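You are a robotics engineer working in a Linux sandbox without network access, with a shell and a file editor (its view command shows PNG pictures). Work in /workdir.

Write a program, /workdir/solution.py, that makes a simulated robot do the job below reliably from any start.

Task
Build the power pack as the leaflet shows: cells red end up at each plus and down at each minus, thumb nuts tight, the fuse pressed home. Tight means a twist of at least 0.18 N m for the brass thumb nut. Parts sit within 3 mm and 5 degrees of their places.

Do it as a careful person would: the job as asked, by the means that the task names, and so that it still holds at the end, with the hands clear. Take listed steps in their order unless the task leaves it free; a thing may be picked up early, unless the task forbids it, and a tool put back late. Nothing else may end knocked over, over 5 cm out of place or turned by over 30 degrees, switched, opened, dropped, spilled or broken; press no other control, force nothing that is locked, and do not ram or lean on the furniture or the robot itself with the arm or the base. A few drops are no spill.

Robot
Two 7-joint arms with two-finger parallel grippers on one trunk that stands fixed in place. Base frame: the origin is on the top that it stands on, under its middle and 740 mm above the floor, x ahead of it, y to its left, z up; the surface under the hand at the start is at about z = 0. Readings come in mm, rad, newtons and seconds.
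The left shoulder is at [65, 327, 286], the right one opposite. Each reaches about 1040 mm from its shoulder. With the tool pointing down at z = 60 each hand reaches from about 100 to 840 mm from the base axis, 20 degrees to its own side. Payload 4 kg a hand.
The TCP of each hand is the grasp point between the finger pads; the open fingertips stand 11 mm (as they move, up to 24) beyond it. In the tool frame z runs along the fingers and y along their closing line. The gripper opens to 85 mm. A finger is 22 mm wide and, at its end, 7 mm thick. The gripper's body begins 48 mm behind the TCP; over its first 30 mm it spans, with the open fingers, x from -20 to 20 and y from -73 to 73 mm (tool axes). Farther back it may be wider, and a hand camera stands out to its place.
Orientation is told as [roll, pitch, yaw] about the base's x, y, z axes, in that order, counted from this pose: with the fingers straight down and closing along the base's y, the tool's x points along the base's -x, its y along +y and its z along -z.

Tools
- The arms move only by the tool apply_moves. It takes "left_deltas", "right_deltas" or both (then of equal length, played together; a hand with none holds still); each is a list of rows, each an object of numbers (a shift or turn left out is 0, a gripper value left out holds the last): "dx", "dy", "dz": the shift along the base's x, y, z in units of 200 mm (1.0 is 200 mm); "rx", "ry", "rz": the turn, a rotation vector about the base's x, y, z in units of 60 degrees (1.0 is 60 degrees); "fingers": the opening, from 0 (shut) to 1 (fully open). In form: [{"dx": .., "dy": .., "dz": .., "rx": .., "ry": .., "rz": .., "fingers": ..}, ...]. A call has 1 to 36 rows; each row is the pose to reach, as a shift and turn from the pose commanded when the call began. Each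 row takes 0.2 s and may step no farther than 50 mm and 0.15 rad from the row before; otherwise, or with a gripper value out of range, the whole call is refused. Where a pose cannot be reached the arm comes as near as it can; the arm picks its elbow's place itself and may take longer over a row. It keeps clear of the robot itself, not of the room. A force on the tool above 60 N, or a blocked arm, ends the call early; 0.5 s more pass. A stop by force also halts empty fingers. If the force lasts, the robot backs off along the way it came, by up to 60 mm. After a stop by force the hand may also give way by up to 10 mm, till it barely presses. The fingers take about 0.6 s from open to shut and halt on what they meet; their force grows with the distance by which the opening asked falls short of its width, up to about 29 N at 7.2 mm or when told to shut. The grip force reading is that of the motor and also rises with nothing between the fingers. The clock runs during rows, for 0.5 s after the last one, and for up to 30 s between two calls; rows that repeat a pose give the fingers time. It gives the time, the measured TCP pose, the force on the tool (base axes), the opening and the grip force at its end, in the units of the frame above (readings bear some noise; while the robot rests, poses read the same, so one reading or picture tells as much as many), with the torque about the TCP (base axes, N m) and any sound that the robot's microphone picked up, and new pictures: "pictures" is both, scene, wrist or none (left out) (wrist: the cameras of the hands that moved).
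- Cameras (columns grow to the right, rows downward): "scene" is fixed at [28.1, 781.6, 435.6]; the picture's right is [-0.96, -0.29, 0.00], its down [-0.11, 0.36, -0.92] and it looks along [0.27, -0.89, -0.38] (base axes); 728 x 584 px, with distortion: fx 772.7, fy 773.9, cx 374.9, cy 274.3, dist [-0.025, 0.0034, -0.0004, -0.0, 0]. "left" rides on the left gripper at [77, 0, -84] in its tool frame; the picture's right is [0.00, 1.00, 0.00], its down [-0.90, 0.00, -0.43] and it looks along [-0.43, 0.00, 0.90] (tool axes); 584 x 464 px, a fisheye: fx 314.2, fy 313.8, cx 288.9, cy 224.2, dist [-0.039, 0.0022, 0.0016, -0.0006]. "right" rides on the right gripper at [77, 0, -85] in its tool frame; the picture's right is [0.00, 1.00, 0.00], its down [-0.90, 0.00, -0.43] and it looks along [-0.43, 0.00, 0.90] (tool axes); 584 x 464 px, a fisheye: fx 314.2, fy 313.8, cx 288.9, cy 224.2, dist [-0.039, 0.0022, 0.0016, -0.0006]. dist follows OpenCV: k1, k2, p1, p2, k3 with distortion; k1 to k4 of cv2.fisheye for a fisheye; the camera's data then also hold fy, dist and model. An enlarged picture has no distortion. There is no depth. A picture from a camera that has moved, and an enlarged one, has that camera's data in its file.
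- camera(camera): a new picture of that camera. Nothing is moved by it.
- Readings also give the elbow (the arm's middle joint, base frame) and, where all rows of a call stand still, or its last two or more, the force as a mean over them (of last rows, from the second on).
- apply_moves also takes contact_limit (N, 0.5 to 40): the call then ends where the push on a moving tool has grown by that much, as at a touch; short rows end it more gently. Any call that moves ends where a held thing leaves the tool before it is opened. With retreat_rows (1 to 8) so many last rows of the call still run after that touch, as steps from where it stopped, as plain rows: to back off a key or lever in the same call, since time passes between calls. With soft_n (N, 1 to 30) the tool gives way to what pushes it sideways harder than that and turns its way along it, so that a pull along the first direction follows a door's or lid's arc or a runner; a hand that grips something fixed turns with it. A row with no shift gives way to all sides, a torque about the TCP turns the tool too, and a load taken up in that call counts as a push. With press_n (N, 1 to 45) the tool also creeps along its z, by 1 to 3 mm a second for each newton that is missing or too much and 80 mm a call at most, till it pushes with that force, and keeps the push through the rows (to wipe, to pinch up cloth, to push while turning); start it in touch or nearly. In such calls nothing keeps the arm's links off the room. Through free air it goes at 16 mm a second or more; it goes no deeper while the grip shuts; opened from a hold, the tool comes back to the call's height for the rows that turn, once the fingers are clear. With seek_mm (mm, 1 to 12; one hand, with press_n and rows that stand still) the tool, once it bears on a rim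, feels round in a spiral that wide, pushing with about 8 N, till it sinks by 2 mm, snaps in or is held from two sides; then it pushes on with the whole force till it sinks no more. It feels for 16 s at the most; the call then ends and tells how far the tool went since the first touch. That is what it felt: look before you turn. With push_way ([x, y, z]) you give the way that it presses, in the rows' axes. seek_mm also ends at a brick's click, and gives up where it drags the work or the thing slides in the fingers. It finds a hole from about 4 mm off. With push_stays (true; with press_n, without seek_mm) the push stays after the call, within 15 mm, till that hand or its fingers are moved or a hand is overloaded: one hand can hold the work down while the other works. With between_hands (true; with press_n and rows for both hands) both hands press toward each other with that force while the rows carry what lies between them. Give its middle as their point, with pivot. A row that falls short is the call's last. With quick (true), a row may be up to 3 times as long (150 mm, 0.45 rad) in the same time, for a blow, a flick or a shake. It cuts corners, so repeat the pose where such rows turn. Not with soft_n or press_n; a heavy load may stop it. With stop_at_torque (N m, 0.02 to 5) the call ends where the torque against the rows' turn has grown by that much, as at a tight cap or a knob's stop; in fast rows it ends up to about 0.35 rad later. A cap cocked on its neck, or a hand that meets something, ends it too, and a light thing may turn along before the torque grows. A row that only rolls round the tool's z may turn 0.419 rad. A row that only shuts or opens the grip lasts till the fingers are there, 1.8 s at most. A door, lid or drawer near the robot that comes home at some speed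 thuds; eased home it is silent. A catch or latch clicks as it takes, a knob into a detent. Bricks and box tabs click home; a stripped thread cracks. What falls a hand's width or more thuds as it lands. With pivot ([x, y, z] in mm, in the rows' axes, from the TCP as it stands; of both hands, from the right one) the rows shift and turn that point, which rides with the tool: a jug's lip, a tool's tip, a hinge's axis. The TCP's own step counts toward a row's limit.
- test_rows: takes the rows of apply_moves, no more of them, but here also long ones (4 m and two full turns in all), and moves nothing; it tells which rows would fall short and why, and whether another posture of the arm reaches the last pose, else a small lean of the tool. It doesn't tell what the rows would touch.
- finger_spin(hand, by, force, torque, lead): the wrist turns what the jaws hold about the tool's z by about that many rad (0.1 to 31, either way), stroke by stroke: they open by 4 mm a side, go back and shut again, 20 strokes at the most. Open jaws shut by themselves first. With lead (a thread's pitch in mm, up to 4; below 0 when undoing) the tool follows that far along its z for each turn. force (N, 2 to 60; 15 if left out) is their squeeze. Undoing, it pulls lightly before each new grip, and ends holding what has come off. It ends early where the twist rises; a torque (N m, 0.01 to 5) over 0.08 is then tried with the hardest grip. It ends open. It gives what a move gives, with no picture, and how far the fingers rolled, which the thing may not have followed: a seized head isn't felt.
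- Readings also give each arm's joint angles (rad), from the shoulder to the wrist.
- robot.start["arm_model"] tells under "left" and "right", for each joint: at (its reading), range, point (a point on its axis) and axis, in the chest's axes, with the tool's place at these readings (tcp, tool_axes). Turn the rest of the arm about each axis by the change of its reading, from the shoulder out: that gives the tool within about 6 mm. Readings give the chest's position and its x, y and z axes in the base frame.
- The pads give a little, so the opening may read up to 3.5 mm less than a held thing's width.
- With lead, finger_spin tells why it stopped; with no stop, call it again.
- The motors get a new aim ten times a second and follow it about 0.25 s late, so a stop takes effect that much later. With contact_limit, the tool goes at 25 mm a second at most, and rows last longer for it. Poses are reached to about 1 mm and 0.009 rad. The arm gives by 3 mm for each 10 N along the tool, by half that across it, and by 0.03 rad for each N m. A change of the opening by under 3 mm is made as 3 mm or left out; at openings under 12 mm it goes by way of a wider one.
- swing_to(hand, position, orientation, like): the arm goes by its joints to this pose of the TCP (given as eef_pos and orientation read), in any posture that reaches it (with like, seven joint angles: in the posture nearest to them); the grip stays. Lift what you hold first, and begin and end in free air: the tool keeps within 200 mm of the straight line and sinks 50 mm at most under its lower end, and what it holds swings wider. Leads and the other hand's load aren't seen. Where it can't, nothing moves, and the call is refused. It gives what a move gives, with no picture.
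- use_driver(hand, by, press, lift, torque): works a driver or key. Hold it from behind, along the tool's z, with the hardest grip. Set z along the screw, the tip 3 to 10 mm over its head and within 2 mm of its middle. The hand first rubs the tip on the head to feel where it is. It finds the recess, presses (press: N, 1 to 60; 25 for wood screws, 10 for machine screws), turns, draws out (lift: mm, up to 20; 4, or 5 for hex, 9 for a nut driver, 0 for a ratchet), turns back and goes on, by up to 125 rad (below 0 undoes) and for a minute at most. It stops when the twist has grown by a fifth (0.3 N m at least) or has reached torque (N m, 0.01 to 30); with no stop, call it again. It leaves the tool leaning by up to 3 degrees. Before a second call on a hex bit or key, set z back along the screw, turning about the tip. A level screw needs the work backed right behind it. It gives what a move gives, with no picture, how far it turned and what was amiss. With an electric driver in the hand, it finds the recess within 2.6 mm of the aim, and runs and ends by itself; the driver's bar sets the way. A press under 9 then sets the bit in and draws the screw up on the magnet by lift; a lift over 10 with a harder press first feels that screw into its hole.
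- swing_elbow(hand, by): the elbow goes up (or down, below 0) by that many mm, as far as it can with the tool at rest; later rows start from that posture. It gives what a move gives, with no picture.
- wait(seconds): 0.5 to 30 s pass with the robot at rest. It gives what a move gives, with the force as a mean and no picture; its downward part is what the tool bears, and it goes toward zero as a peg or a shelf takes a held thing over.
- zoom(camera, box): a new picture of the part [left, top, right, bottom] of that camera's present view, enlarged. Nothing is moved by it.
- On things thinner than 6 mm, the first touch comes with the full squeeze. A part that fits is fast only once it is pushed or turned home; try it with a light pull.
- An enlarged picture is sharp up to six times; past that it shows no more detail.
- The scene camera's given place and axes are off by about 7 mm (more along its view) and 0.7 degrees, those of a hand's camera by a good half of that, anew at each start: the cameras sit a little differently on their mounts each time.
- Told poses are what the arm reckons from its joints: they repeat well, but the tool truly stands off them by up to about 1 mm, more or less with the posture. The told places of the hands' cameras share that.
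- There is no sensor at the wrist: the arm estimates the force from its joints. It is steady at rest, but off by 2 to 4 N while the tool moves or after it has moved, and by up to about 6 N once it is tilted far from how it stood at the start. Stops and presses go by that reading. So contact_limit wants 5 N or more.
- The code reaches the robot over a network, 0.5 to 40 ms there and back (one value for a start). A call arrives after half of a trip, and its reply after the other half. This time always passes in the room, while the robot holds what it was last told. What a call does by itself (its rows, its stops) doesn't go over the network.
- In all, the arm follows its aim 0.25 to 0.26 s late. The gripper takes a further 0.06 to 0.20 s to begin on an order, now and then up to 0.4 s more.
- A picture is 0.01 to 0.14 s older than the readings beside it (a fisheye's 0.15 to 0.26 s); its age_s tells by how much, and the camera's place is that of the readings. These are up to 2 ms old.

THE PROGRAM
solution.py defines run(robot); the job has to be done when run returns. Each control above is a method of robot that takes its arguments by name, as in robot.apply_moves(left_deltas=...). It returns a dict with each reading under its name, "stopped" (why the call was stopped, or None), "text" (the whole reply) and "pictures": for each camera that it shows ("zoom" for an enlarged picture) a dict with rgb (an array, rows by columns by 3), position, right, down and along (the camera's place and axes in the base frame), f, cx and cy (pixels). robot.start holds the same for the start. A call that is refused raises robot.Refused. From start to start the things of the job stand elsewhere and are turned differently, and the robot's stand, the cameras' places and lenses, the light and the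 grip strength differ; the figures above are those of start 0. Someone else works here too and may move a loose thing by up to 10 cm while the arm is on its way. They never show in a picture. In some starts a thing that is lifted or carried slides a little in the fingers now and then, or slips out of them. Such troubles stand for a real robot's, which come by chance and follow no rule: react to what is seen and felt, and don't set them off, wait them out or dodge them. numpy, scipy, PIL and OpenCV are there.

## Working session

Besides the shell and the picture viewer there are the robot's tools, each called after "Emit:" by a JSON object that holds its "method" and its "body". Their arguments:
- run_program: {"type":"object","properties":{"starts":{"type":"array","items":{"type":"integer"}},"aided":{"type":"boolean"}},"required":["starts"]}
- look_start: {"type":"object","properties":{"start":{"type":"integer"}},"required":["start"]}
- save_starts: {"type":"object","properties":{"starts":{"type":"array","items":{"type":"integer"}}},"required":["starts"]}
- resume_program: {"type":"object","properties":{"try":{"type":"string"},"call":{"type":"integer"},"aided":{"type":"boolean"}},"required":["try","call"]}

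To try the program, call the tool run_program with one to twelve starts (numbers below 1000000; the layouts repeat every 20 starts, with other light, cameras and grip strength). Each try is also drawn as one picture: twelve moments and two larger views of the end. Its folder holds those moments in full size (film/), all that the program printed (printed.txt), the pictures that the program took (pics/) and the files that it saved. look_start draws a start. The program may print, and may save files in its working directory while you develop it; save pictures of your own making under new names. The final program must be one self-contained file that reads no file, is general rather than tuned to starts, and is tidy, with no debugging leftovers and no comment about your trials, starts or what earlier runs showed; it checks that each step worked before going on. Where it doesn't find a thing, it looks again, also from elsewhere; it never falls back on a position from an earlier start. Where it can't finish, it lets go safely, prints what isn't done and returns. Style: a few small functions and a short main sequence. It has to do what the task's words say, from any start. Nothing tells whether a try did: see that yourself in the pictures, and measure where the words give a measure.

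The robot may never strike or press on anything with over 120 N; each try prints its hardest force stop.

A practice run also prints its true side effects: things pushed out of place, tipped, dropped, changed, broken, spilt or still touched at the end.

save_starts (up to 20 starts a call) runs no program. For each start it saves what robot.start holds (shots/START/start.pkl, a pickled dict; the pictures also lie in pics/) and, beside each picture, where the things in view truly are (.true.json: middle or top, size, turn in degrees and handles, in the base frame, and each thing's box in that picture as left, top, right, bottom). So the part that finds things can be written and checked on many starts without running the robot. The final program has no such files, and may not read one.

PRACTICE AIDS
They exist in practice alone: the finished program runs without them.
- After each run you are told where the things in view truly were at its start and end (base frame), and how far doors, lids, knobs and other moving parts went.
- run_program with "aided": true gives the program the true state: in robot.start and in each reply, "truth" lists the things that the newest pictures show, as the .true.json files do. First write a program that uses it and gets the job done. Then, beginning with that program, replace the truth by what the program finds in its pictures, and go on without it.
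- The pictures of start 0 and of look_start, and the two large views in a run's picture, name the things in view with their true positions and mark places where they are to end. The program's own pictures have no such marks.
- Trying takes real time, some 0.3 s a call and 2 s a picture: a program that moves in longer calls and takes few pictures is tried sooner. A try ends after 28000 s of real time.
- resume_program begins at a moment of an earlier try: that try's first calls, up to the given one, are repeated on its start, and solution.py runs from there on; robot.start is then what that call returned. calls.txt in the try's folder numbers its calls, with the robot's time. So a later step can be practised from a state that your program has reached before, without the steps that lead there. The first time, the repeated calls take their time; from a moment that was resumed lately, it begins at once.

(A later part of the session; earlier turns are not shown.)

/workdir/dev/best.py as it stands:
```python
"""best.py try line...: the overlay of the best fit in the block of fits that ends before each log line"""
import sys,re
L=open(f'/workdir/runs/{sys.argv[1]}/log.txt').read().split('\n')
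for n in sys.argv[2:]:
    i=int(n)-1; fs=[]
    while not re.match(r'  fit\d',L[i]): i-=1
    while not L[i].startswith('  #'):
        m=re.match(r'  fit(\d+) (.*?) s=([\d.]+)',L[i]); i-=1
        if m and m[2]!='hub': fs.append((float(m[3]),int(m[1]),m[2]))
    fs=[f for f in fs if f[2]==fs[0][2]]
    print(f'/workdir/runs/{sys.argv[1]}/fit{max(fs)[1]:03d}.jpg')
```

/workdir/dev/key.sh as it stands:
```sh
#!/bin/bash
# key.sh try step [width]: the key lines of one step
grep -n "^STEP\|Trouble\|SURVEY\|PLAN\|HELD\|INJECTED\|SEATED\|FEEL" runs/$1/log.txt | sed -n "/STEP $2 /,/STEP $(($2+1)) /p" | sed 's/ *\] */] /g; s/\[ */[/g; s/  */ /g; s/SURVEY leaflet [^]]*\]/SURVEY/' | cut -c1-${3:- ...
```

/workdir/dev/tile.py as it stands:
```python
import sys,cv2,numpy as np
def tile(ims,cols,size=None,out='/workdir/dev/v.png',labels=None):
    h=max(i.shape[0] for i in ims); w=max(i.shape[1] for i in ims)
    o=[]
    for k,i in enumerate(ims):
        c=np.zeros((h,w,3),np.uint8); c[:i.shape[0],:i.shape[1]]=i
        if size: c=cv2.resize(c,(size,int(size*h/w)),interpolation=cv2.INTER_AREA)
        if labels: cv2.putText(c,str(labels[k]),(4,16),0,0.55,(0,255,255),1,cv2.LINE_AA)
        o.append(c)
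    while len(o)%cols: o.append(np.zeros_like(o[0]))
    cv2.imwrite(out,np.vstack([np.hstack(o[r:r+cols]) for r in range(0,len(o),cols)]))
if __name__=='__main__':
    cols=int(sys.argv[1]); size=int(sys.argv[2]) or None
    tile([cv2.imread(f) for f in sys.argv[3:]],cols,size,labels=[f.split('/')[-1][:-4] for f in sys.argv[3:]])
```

View /workdir/dev/v.png

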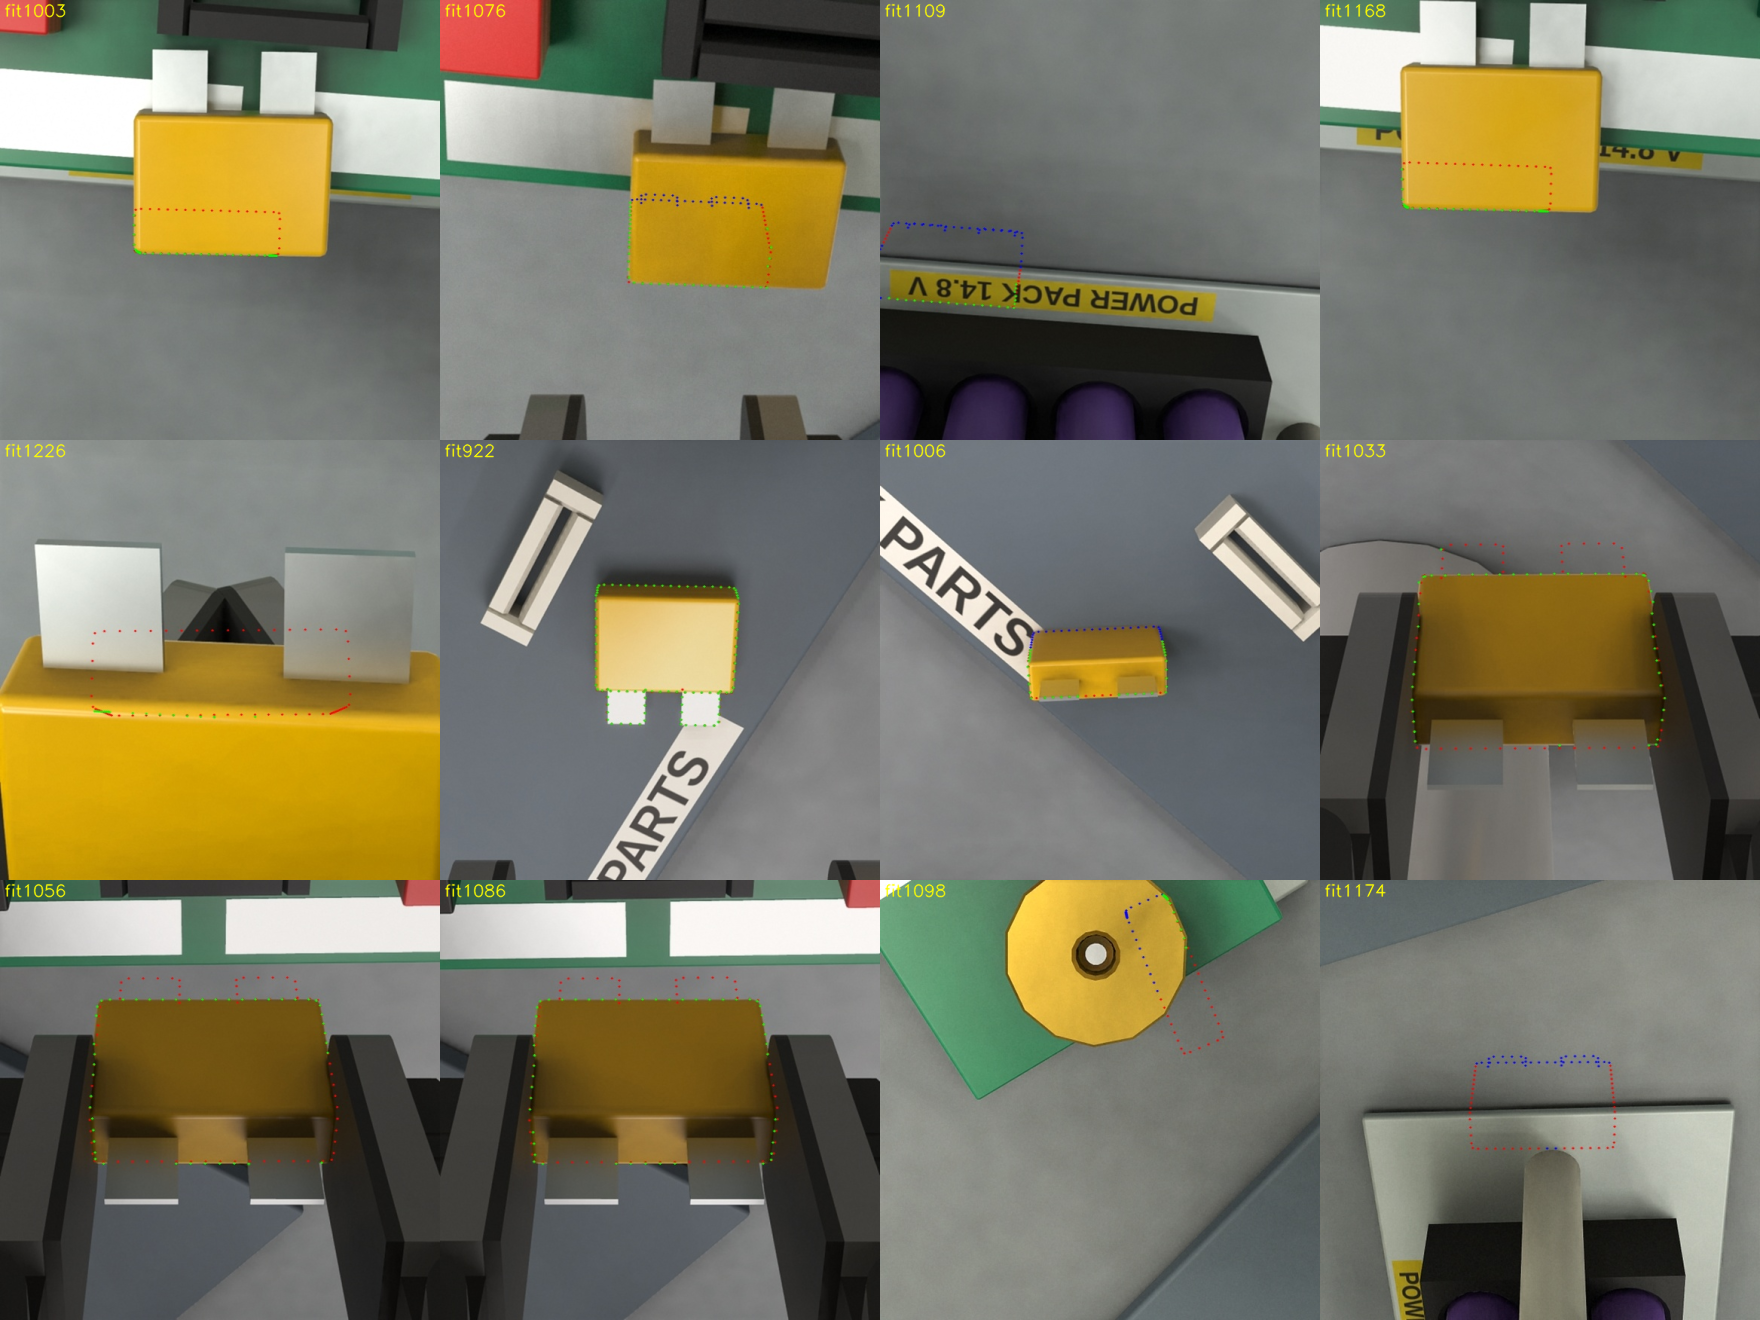

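```bash
cd /workdir; dev/key.sh 042_start124 8 | head -14; grep test_rows runs/042_start124/log.txt | tail -3 | cut -c1-250; echo; dev/key.sh 042_start128 8 | head -30;  python3 dev/tile.py 3 500 $(python3 dev/best.py 042_start128 $(dev/key.sh 042_start128 8 | grep "FEEL" | head -4 | cut -d: -f1 | awk '{print $1-6}')) runs/042_start124/film/11*.png runs/042_start125/film/11*.png
```

```text
774:STEP 8 install cell real 1405
776: PLAN cell [82.5 225. 17.15] [182.22 -49.75 40.41] None 0.3s
777: PLAN cell [82.5 225. 17.15] [320. 40. 36.5] ('left', 21.74, 'lean', 30, 30) 8.5s
812: PLAN cell [75.36 226.87 9.17] [182.22 -49.75 40.41] None 0.3s
813: PLAN cell [75.36 226.87 9.17] [320. 40. 36.5] None 0.2s
814:Trouble: no cell is within reach.
827:SURVEY spots 49 [('cont', 418, -272, 1), ('cell', 90, 230, 0), ('fuse', 192, -215, 0), ('thum', 202, -375, 1), ('thum', 200, -
828: PLAN cell [90. 230. 17.15] [182.19 -49.96 39.98] None 0.4s
830: PLAN cell [90. 230. 17.15] [300. 60. 36.5] ('left', 16.53, 'lean', 42, 48) 11.9s
881: PLAN cell [75.52 226.59 9.17] [182.19 -49.96 39.98] None 0.1s
882: PLAN cell [75.52 226.59 9.17] [300. 60. 36.5] None 0.1s
883:Trouble: no cell is within reach.
896:SURVEY spots 49 [('cont', 414, -272, 1), ('cell', 70, 227, 0), ('fuse', 192, -212, 1), ('thum', 200, -372, 1), ('thum', 207, -
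897: PLAN cell [70. 227.5 17.15] [182.24 -50.22 40.07] None 0.2s
  test_rows left left hand would fall short: row 17, 18, 19 (row 17: joint 6, 7 at its end (1 is at the shoulder); short by 14.0 mm and 1.117 rad; another posture of the arm reaches the last pose)
  test_rows left left hand would fall short: row 14, 15, 16, 17, 18, 19, 20, 21, 22, 23, 24, 25, 26, 27, 28 (row 14: joint 6, 7 at its end (1 is at the shoulder); short by 4.0 mm and 1.134 rad; another posture of the arm reaches the last pose)
  test_rows left left hand would fall short: row 14, 15, 16, 17, 18, 19, 20, 21 (row 14: joint 6, 7 at its end (1 is at the shoulder); short by 6.0 mm and 1.361 rad; another posture of the arm reaches the last pose)

1566:STEP 8 install cell real 2875
1568: PLAN cell [395. 255. 17.15] [398.8 -53.29 39.73] None 0.1s
1569: PLAN cell [395. 255. 17.15] [200. -40. 36.5] ('right', 21.02, 'lean', 10, 5) 8.9s
1620: PLAN cell [393.41 254.93 17.15] [398.8 -53.29 39.73] None 0.1s
1621: PLAN cell [393.41 254.93 17.15] [200. -40. 36.5] ('right', 20.28, 'lean', 10, 5) 11.1s
1627: FEEL left 11.0
1629:Trouble: the fingers did not close on the cell.
1642:SURVEY spots 29 [('cont', 438, -264, 1), ('cell', 395, 255, 0), ('fuse', 207, -260, 0), ('thum', 237, -317, 1), ('thum', 230,
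1643: PLAN cell [395. 255. 17.15] [397.83 -51.32 40.81] None 0.1s
1644: PLAN cell [395. 255. 17.15] [200. -80. 36.5] None 0.1s
1645:Trouble: no cell is within reach.
1658:SURVEY spots 30 [('cont', 434, -268, 1), ('cell', 385, 242, -1), ('fuse', 210, -260, 0), ('thum', 235, -315, 1), ('thum', 230
1659: PLAN cell [385. 242.5 40.5] [398.24 -51.76 40.29] ('right', 1.21, 'lean', 0, 0) 7.1s
1710: PLAN cell [393.98 254.71 17.16] [398.24 -51.76 40.29] None 0.2s
1713: PLAN cell [393.98 254.71 17.16] [200. -80. 36.5] ('left', 17.54, 'lean', 42, 48) 14.7s
1719: FEEL left 8.6
1721:Trouble: the fingers did not close on the cell.
1734:SURVEY spots 29 [('cont', 434, -268, 1), ('cell', 422, -222, 1), ('fuse', 207, -262, 0), ('thum', 235, -315, 1), ('thum', 227
1735: PLAN cell [422.5 -222.5 40.5] [397.69 -51.79 39.98] None 1.3s
1736: PLAN cell [422.5 -222.5 40.5] [200. -80. 36.5] ('right', 33.7, 'lean', 50, 40) 13.9s
1763:Trouble: the cell is not where it was.
1776:SURVEY spots 29 [('cont', 438, -264, 1), ('cell', 387, 235, -1), ('fuse', 210, -260, 0), ('thum', 230, -155, 1), ('thum', 237
1777: PLAN cell [387.5 235. 40.5] [397.88 -51.22 40.58] ('left', 1.58, 'lean', 0, 0) 7.2s
1828: PLAN cell [393.56 254.9 17.15] [397.88 -51.22 40.58] None 0.1s
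1829: PLAN cell [393.56 254.9 17.15] [200. -80. 36.5] ('left', 20.07, 'lean', 10, 10) 8.4s
1835: FEEL left 8.9
1837:Trouble: the fingers did not close on the cell.
1850:SURVEY spots 28 [('cont', 438, -268, 1), ('cell', 352, 5, 1), ('fuse', 207, -262, 0), ('thum', 235, -315, 1), ('thum', 227, -
1851: PLAN cell [352.5 5. 40.5] [397.79 -51.72 40.33] None 0.4s
1852: PLAN cell [352.5 5. 40.5] [200. -80. 36.5] None 0.4s
```

View /workdir/dev/v.png

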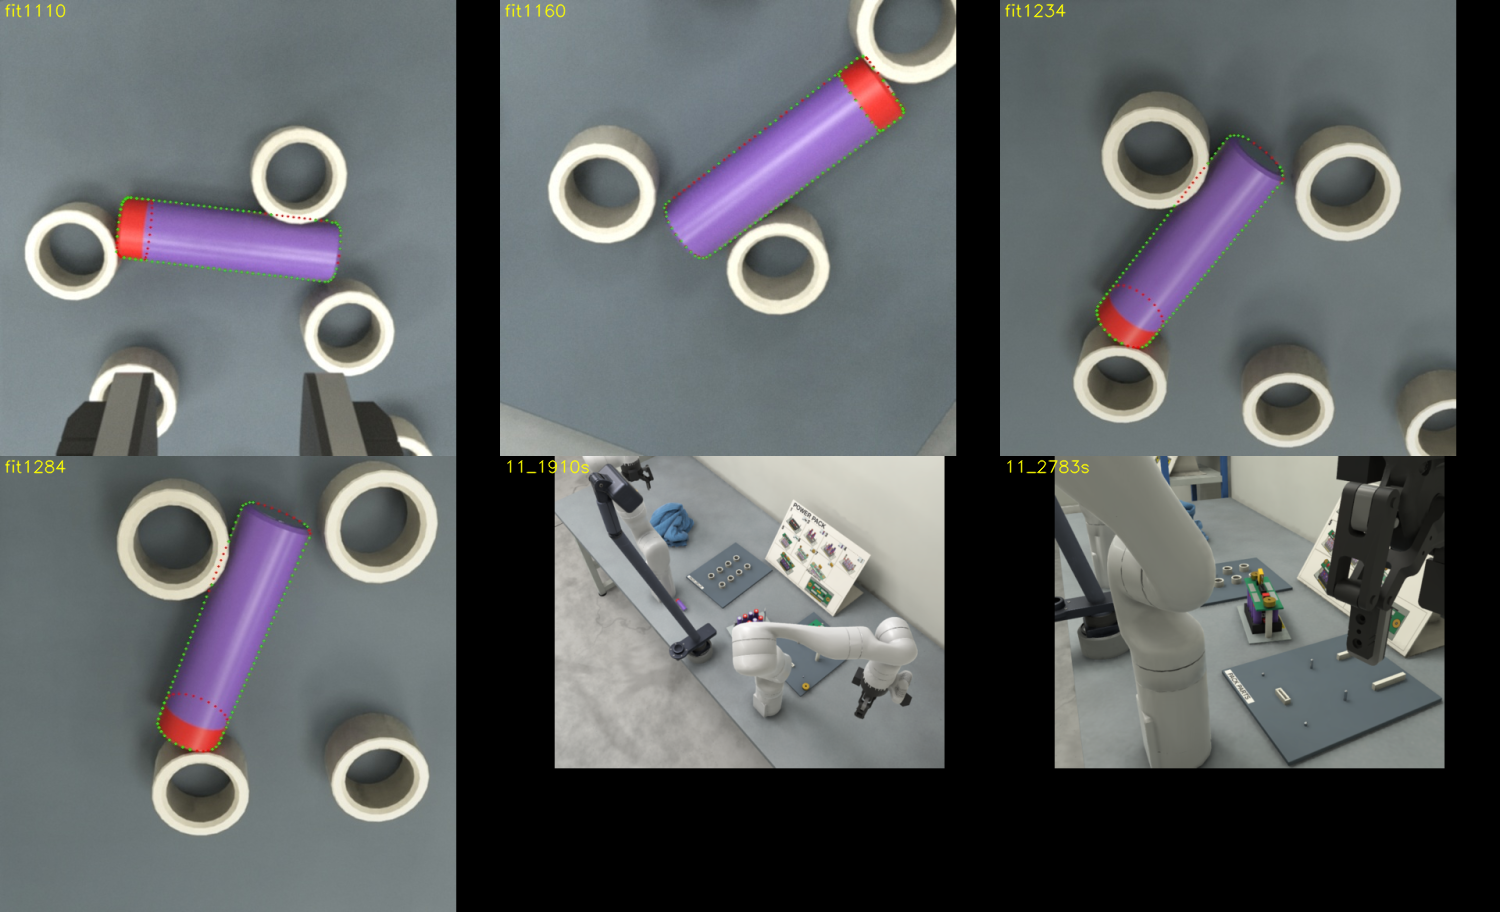

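```bash
cd /workdir; wc -l src/*; cat src/a_shapes.py src/b_vision.py
```

```text
  222 src/a_shapes.py
  169 src/b_vision.py
  114 src/c_find.py
  224 src/d_arm.py
  102 src/e_plan.py
  248 src/f_bench.py
  320 src/g_job.py
 1399 total
"""Builds the power pack: cells, spacers, contact plate, thumb nuts, fuse.

Each part is found with the hand cameras, measured by fitting its outline to an
enlarged picture, measured again in the fingers and then set on its seat.
Lengths are in mm, angles in rad, and a pose is a 4 x 4 matrix.
"""
from collections import namedtuple
from contextlib import suppress
from itertools import product

import cv2
import numpy as np
from numpy.linalg import inv, norm
from scipy import ndimage
from scipy.spatial.transform import Rotation


    """A step went wrong; it can be tried anew after another look."""


# ---------------------------------------------------------------- geometry

X, Y, UP = np.eye(3)


def unit(v):
    return np.asarray(v, float) / np.maximum(norm(v, axis=-1, keepdims=True), 1e-9)


def frame(at=(0, 0, 0), turn=(0, 0, 0)):
    pose = np.eye(4)
    pose[:3, :3], pose[:3, 3] = cv2.Rodrigues(np.asarray(turn, float))[0], at
    return pose


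def axes(at, y, z):
    pose = frame(at)
    pose[:3, :3] = np.transpose([np.cross(y, z), y, z])
    return pose


def spin(angle):
    return frame(turn=UP * angle)


def spins(count, span=2 * np.pi):
    return [spin(span * i / count) for i in range(count)]


def apply(pose, points):
    return np.asarray(points) @ pose[:3, :3].T + pose[:3, 3]


def shifted(pose, by):
    return frame(by) @ pose


def turn_between(a, b):
    return Rotation.from_matrix(b[:3, :3] @ a[:3, :3].T).as_rotvec()


def apart(a, b):
    return norm(a[:3, 3] - b[:3, 3])


def angle_between(u, v):
    return np.arctan2(norm(np.cross(u, v)), u @ v)


def ring(size, z, x=0, y=0, corners=24):
    a = np.arange(corners) * 2 * np.pi / corners
    return np.c_[x + size / 2 * np.cos(a), y + size / 2 * np.sin(a), np.full(corners, z)]


def rod(size, low, high, x=0, y=0, corners=24):
    return np.vstack([ring(size, z, x, y, corners) for z in (low, high)])


def block(length, width, low, high, x=0, y=0):
    return np.array(list(product((x - length / 2, x + length / 2), (y - width / 2, y + width / 2), (low, high))))


def bounds(points):
    return points.min(0), points.max(0)


# ---------------------------------------------------------------- the parts

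LIGHT, RED, MAGENTA, YELLOW, WARM = unit([[1, 1, 1], [2, -1, -1], [1, -2, 1], [1, 1, -2], [1, 0, -1]])
DARK, GREEN, STEEL, ANY = -LIGHT, -MAGENTA, unit(LIGHT - 1.5 * MAGENTA), np.zeros(3)

# A convex patch whose outline shows in a picture: its corners, the colour in which it differs
# from what is around it, and the way that it must face the camera (longer: from more sides).
Patch = namedtuple("Patch", "corners colour facing", defaults=[None])
ABOVE = UP * 4
COLUMNS, ROWS, STUDS = (-37.5, -12.5, 12.5, 37.5), (-18, 18), (-68, 68)
BOARD_TOP, BLOCK_TOP, PLATE_TOP, STUD_TOP, LEAFLET_WIDTH = 8, 27, 76.8, 89.4, 420
STANDING, FLIPPED = np.eye(4), frame(turn=X * np.pi)


class Kind:
    """A sort of part: its looks, its body (also as balls), the attitudes in which it can rest and its symmetry.

    The fingers take it by `hold`, and where it stands they go `depth` below the top of that. A holder may hide
    `sunk` of its foot, and its own `solids` hide what lies behind them.
    """

    def __init__(self, name, patches, body, balls=(), rests=(), symmetry=1, hold=None, depth=0, sunk=-9, solids=()):
        self.name, self.patches, self.body, self.depth, self.sunk = name, patches, body, depth, sunk
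        self.balls, self.width, self.turns = np.array(balls, float), np.ptp(body[:, 1]), spins(symmetry)
        self.hold, self.solids = body if hold is None else hold, [bounds(solid) for solid in solids]
        self.rests = [self.grounded(rest) for rest in rests]

    def grounded(self, attitude):
        return shifted(attitude, -UP * apply(attitude, self.body)[:, 2].min())


def lying(count, span=2 * np.pi):
    return [turn @ frame(turn=Y * np.pi / 2) for turn in spins(count, span)]


def stick(radius, low, high, x=0):
    return [(x, 0, z, radius) for z in np.linspace(low + radius, high - radius, int((high - low) / radius))]


def slab(length, width, z, radius, step):
    xs, ys = (np.linspace(radius - s / 2, s / 2 - radius, int(s / step) + 1) for s in (length, width))
    return [(x, y, z, radius) for x in xs for y in ys]


CELL_BODY = np.vstack([rod(18.3, -31.5, 31.5), rod(16.3, -32.5, 32.5)])
CELL = Kind("cell", [
    Patch(CELL_BODY, MAGENTA), Patch(np.vstack([rod(18.15, 24.5, 31.5), ring(16.2, 32.5)]), WARM),
    Patch(ring(7.6, 32.7), STEEL, ABOVE), Patch(ring(13.35, -32.7), STEEL, -ABOVE),
], CELL_BODY, stick(9, -32.5, 32.5), [STANDING, FLIPPED] + lying(24), symmetry=24, depth=18, sunk=17)

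TUBE = Kind("spacer tube", [
    Patch(rod(14, -34.3, 34.3), ANY), Patch(ring(6, 33), DARK, UP * 1.5), Patch(ring(6, -33), DARK, -UP * 1.5),
], rod(14, -34.3, 34.3), stick(7, -34.3, 34.3), [STANDING] + lying(12, np.pi), symmetry=24, depth=18)

FUSE_HOLDER, TERMINALS = block(34, 11.5, 0, 10), [block(14, 14, 0, 12, x) for x in (-39, 39)]
PLATE = Kind("contact plate", [
    Patch(block(160, 56, -4, 0), GREEN),
    Patch(TERMINALS[0], RED), Patch(TERMINALS[1], MAGENTA), Patch(FUSE_HOLDER, MAGENTA),
    *[Patch(ring(7, 0, x), MAGENTA, UP * 1.5) for x in STUDS],
    *[Patch(block(42.2, 12, 0.1, 0.1, x, y), MAGENTA, ABOVE) for x in (-25, 25) for y in (-19, 19)],
], np.vstack([block(160, 56, -4, 0), *TERMINALS]), slab(160, 56, -2, 3, 9) + slab(92, 14, 5, 7, 12), spins(72),
    hold=FUSE_HOLDER, depth=8.5, solids=[FUSE_HOLDER, *TERMINALS])

NUT_DISC, NUT_HUB = np.vstack([rod(26, -5.6, 4.8, corners=14), rod(25.4, -6, 5.2, corners=14)]), ring(14.6, -9.7)
NUT = Kind("thumb nut", [
    Patch(rod(25.9, -5.8, 5, corners=14), YELLOW),
    Patch(ring(25.6, 5.2, corners=14), ANY, ABOVE), Patch(ring(6.2, 5.1, corners=14), DARK, ABOVE),
    Patch(ring(25.6, -6, corners=14), ANY, -ABOVE), Patch(ring(5.7, -8.5, corners=14), DARK, -ABOVE),
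    Patch(NUT_HUB, ANY, -ABOVE),
], np.vstack([NUT_DISC, NUT_HUB]), [(*p, 6) for p in ring(15, 0, corners=8)], [STANDING, FLIPPED] + lying(12),
    symmetry=14, hold=NUT_DISC, depth=8)
HUB = Kind("hub", [Patch(NUT_HUB, ANY)], NUT_HUB)

FUSE_BODY = np.vstack([block(8.6, 28.4, -10.2, 10.2), block(7.8, 29.2, -10.2, 10.2), block(7.8, 28.4, -10.6, 10.6)])
FUSE_BLADES = [block(0.8, 8.3, -19.7, -10.7, 0, y) for y in (-8.2, 8.2)]
FUSE = Kind("fuse", [
    Patch(FUSE_BODY, YELLOW), *[Patch(blade, ANY) for blade in FUSE_BLADES],
], np.vstack([FUSE_BODY, *FUSE_BLADES]), [(0, y, z, 4.5) for y in (-10, -3, 3, 10) for z in (-15, -7, 0, 6)],
    spins(12, np.pi) + lying(24), symmetry=2, depth=14, sunk=10, solids=[FUSE_BODY])

CHASSIS = Kind("chassis", [
    Patch(block(104, 64, 4, BLOCK_TOP), DARK), Patch(block(169.2, 89, 4, 4), ANY),
    *[Patch(block(20.1, 12, BLOCK_TOP, BLOCK_TOP, x), c, ABOVE) for x, c in zip(COLUMNS, (RED, LIGHT) * 2)],
    *[Patch(ring(10, 7.8, x, y, 12), LIGHT, UP * 1.03) for x in COLUMNS for y in ROWS],
    *[Patch(ring(2.9, STUD_TOP, x, 0, 12), LIGHT, UP * 1.3) for x in STUDS],
], block(170, 90, 0, 4), slab(170, 90, 0, 4, 9) + slab(104, 64, 18, 9, 12)
    + stick(3, 0, STUD_TOP, -68) + stick(3, 0, STUD_TOP, 68), spins(72))

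STUD_TIPS = Kind("studs", [
    *[Patch(np.vstack([rod(5, PLATE_TOP + 1, STUD_TOP - 1.2, x, 0, 12), ring(2.9, STUD_TOP, x, 0, 12)]), MAGENTA)
      for x in STUDS],
], block(141, 5, PLATE_TOP, STUD_TOP))

# Parts that look much the same end for end: points at which they are red, and the turn that swaps their ends.
RED_MARKS = {
    CELL: (ring(12, 30), FLIPPED), PLATE: (ring(8, 10, -39), spin(np.pi)),
    CHASSIS: (np.vstack([block(13, 8, BLOCK_TOP, BLOCK_TOP, x) for x in COLUMNS[::2]]), spin(np.pi)),
}


class Part(namedtuple("Part", "kind pose")):
    """A thing at a pose."""

    @property
    def at(self):
        return self.pose[:3, 3]

    @property
    def body(self):
        return apply(self.pose, self.kind.body)

    @property
    def balls(self):
        return np.c_[apply(self.pose, self.kind.balls[:, :3]), self.kind.balls[:, 3]]

    @property
    def low(self):
        return self.body[:, 2].min()

    @property
    def top(self):
        return self.body[:, 2].max()

    @property
    def span(self):
        """Its width between the fingers, if its pose is told in the tool's frame."""
        return np.ptp(apply(self.pose, self.kind.hold)[:, 1])

    @property
    def upright(self):
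        return abs(self.pose[2, 2]) > 0.85

    @property
    def floor(self):
        return self.low + self.kind.sunk if self.upright else -9


# ---------------------------------------------------------------- measuring in pictures

class View:
    """A picture from the camera that sits at `mount` on a tool."""

    def __init__(self, picture, tool, mount):
        self.data, self.rgb = picture, picture["rgb"].astype(np.float32)
        self.tool, self.pose = tool, tool @ mount
        self.at = self.pose[:3, 3]
        self.free = np.full(self.rgb.shape[:2], 1e6, np.float32)

    def local(self, points):
        return (points - self.at) @ self.pose[:3, :3]

    def project(self, points):
        return to_pixels(self.data, self.local(points))

    def sample(self, pixels, image):
        pixels = np.asarray(pixels, np.float32)
        return cv2.remap(image, pixels[..., 0], pixels[..., 1], cv2.INTER_LINEAR, borderMode=cv2.BORDER_REPLICATE)

    def behind(self, bodies, nearer=0):
        """Notes convex bodies that hide what lies behind them."""
        layer = np.full_like(self.free, 1e6)
        for near, body in sorted(((norm(b - self.at, axis=1).min(), b) for b in bodies), key=lambda e: -e[0]):
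            if self.local(body)[:, 2].min() > 10:
                cv2.fillConvexPoly(layer, cv2.convexHull(self.project(body).astype(np.int32)), near - nearer)
        self.free = np.minimum(self.free, cv2.erode(layer, np.ones((7, 7))))
        return self

    def shows(self, points, pixels):
        last = np.array(self.free.shape[::-1]) - 1
        index = np.clip(pixels, 0, last).astype(int)
        inside = np.all((pixels > 4) & (pixels < last - 4), axis=-1)
        return inside & (norm(points - self.at, axis=-1) < self.free[index[..., 1], index[..., 0]])


def to_pixels(lens, points):
    flat, ahead = points[..., :2], points[..., 2:]
    if lens.get("model") == "fisheye":
        a = np.arctan2(norm(flat, axis=-1, keepdims=True), ahead)
        flat = unit(flat) * a * np.polyval([*lens["dist"][::-1], 1], a * a)
    else:
        flat = flat / np.maximum(ahead, 1)
    return flat * [lens["f"], lens.get("fy", lens["f"])] + [lens["cx"], lens["cy"]]


def outline(view, kind, pose, spacing=1.7):
    """Points on the outlines of a part (in its own frame), their outward normals in the picture, and colours."""
    eye, found = apply(inv(pose), view.at), []
    for corners, colour, facing in kind.patches:
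        if facing is None or unit(eye - corners.mean(0)) @ facing > 1:
            pixels = view.project(apply(pose, corners))
            start = cv2.convexHull(pixels.astype(np.float32), returnPoints=False).ravel()
            end = np.roll(start, -1)
            counts = np.maximum(norm(corners[start] - corners[end], axis=1) // spacing, 1).astype(int)
            share = np.concatenate([(np.arange(n) + 0.5) / n for n in counts])[:, None]
            start, end = np.repeat(start, counts), np.repeat(end, counts)
            normals = unit(pixels[end] - pixels[start])[:, ::-1] * [1, -1]
            found.append((corners[start] * (1 - share) + corners[end] * share, normals, np.tile(colour, (len(end), 1))))
    points, normals, colours = (np.vstack(column) for column in zip(*found))
    rays, clear = points + unit(eye - points) * np.arange(1, 40, 2)[:, None, None], np.full(len(points), True)
    for low, high in kind.solids:
        clear &= ~np.all((rays > low + 0.5) & (rays < high - 0.5), axis=2).any(axis=0)
    return points[clear], normals[clear], colours[clear]


def contrast(step, colours):
    """How much of a step in colour goes the expected way; where none is expected, any step counts."""
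    return np.where(colours.any(axis=-1), np.sum(step * colours, axis=-1), norm(step, axis=-1) / 2)


def nearest_edges(view, pixels, normals, colours, reach):
    """Finds along each normal, within about `reach` pixels, the edge of that colour, and its strength."""
    steps, rows = np.arange(-int(reach) - 5, int(reach) + 6), np.arange(len(pixels))
    lines, across = pixels[:, None] + normals[:, None] * steps[:, None], (normals[:, ::-1] * [1, -1])[:, None]
    profile = sum(view.sample(lines + across * side, view.rgb) for side in (-1.5, 0, 1.5)) / 3
    fall = contrast(-ndimage.gaussian_filter1d(np.log(profile + 20), 1, axis=1, order=1), colours[:, None])
    best = np.argmax((fall * np.exp(-0.5 * (steps / reach) ** 2))[:, 3:-3], axis=1) + 3
    strength = fall[rows, best]
    change = norm(ndimage.gaussian_filter1d(profile ** 2.2, 1, axis=1, order=1), axis=2)
    best += np.argmax([change[rows, best + k] for k in range(-2, 3)], axis=0) - 2
    before, peak, after = (change[rows, best + k] for k in (-1, 0, 1))
    offset = steps[best] + np.clip((before - after) / np.minimum(before - 2 * peak + after, -1e-6) / 2, -1, 1)
    return pixels + normals * offset[:, None], strength


class Match:
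    """The edges in a view that lie nearest to a part's outline."""

    def __init__(self, view, kind, pose, reach, floor):
        self.view, self.size = view, norm(pose[:3, 3] - view.at) / view.data["f"]
        points, normals, colours = outline(view, kind, pose)
        world = apply(pose, points)
        pixels = view.project(world)
        edges, strength = nearest_edges(view, pixels, normals, colours, max(2, reach / self.size))
        seen = view.shows(world, pixels) & (world[:, 2] > floor)
        self.points, self.edges, self.normals = (a[seen & (strength > 0.02)] for a in (points, edges, normals))
        self.seen = seen.sum()

    def misfit(self, pose, camera):
        pixels = to_pixels(self.view.data, apply(inv(camera) @ pose, self.points))
        return np.sum((pixels - self.edges) * self.normals, axis=1) * self.size

    def score(self, pose):
        return np.sum(abs(self.misfit(pose, self.view.pose)) < max(0.35, self.size)) / max(self.seen, 30)


def settle(misfit, start, spread, scale):
    """One robust least-squares step for parameters that are expected within `spread` of zero."""
    error, step = misfit(start), np.zeros(len(start))
    slopes = np.transpose([(misfit(start + nudge) - error) / 1e-4 for nudge in np.eye(len(start)) * 1e-4])
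    for _ in range(8):
        weighted = slopes.T / (1 + ((error + slopes @ step) / scale) ** 2) ** 2 / max(scale * 2, 0.4) ** 2
        step = -np.linalg.solve(weighted @ slopes + np.diag(spread ** -2.0), weighted @ error + start / spread ** 2)
    return start + step


Find = namedtuple("Find", "part score source")


def fit(view, part, spread, reach=4, floor=-10, basis=np.eye(4)):
    """Moves a part's outline onto the edges in a view.

    `spread` is how far it may be off, as shifts along and turns about the axes of `basis`.
    The score is the share of its visible outline that lies on an edge in the end.
    """
    def pose_of(c):
        return frame(part.at + basis[:3, :3] @ c[:3], basis[:3, :3] @ c[3:]) @ shifted(part.pose, -part.at)

    change = np.zeros(6)
    for span in [r for r in (10, 8, 6, 4, 4, 3, 2, 2, 1.4, 1, 1, 0.7) if r <= reach]:
        match = Match(view, part.kind, pose_of(change), span, floor)
        change = settle(lambda c: match.misfit(pose_of(c), view.pose), change, np.array(spread, float),
                        max(span, 2 * match.size) / 4)
    return Find(Part(part.kind, pose_of(change)), match.score(pose_of(change)), match)


def search(view, guesses, enough, *arguments, **options):
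    """Fits from one guess after another, until a fit is good enough; gives the best."""
    best = None
    for guess in guesses:
        found = fit(view, guess, *arguments, **options)
        best = found if best is None or found.score > best.score else best
        if best.score > enough:
            break
    return best


def around(part, distance, plane=STANDING):
    shifts = ring(2 * distance, 0, corners=6) @ plane[:3, :3].T
    return [part] + [Part(part.kind, shifted(part.pose, by)) for by in shifts]


def solve_mount(fits, told):
    """From fits of the chassis in several views: how the camera truly sits on the tool, and how far they disagree."""
    def misfit(c):
        chassis, mount, slacks = level @ frame([c[6], c[7], 0], UP * c[8]), frame(c[:3], c[3:6]), c[9:].reshape(-1, 3)
        return np.concatenate([f.source.misfit(shifted(chassis, slack), f.source.view.tool @ told @ mount)
                               for f, slack in zip(fits, slacks)])

    first, change = fits[0].part.pose, np.zeros(9 + 3 * len(fits))
    level = frame([*first[:2, 3], 0], UP * np.arctan2(first[1, 0], first[0, 0]))
    spread = np.array([4, 4, 7, 0.01, 0.01, 0.01, 30, 30, 0.3] + [0.4] * 3 * len(fits))
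    for scale in (10, 3, 1, 0.5):
        change = settle(misfit, change, spread, scale)
    return told @ frame(change[:3], change[3:6]), abs(change[9:]).max()
```

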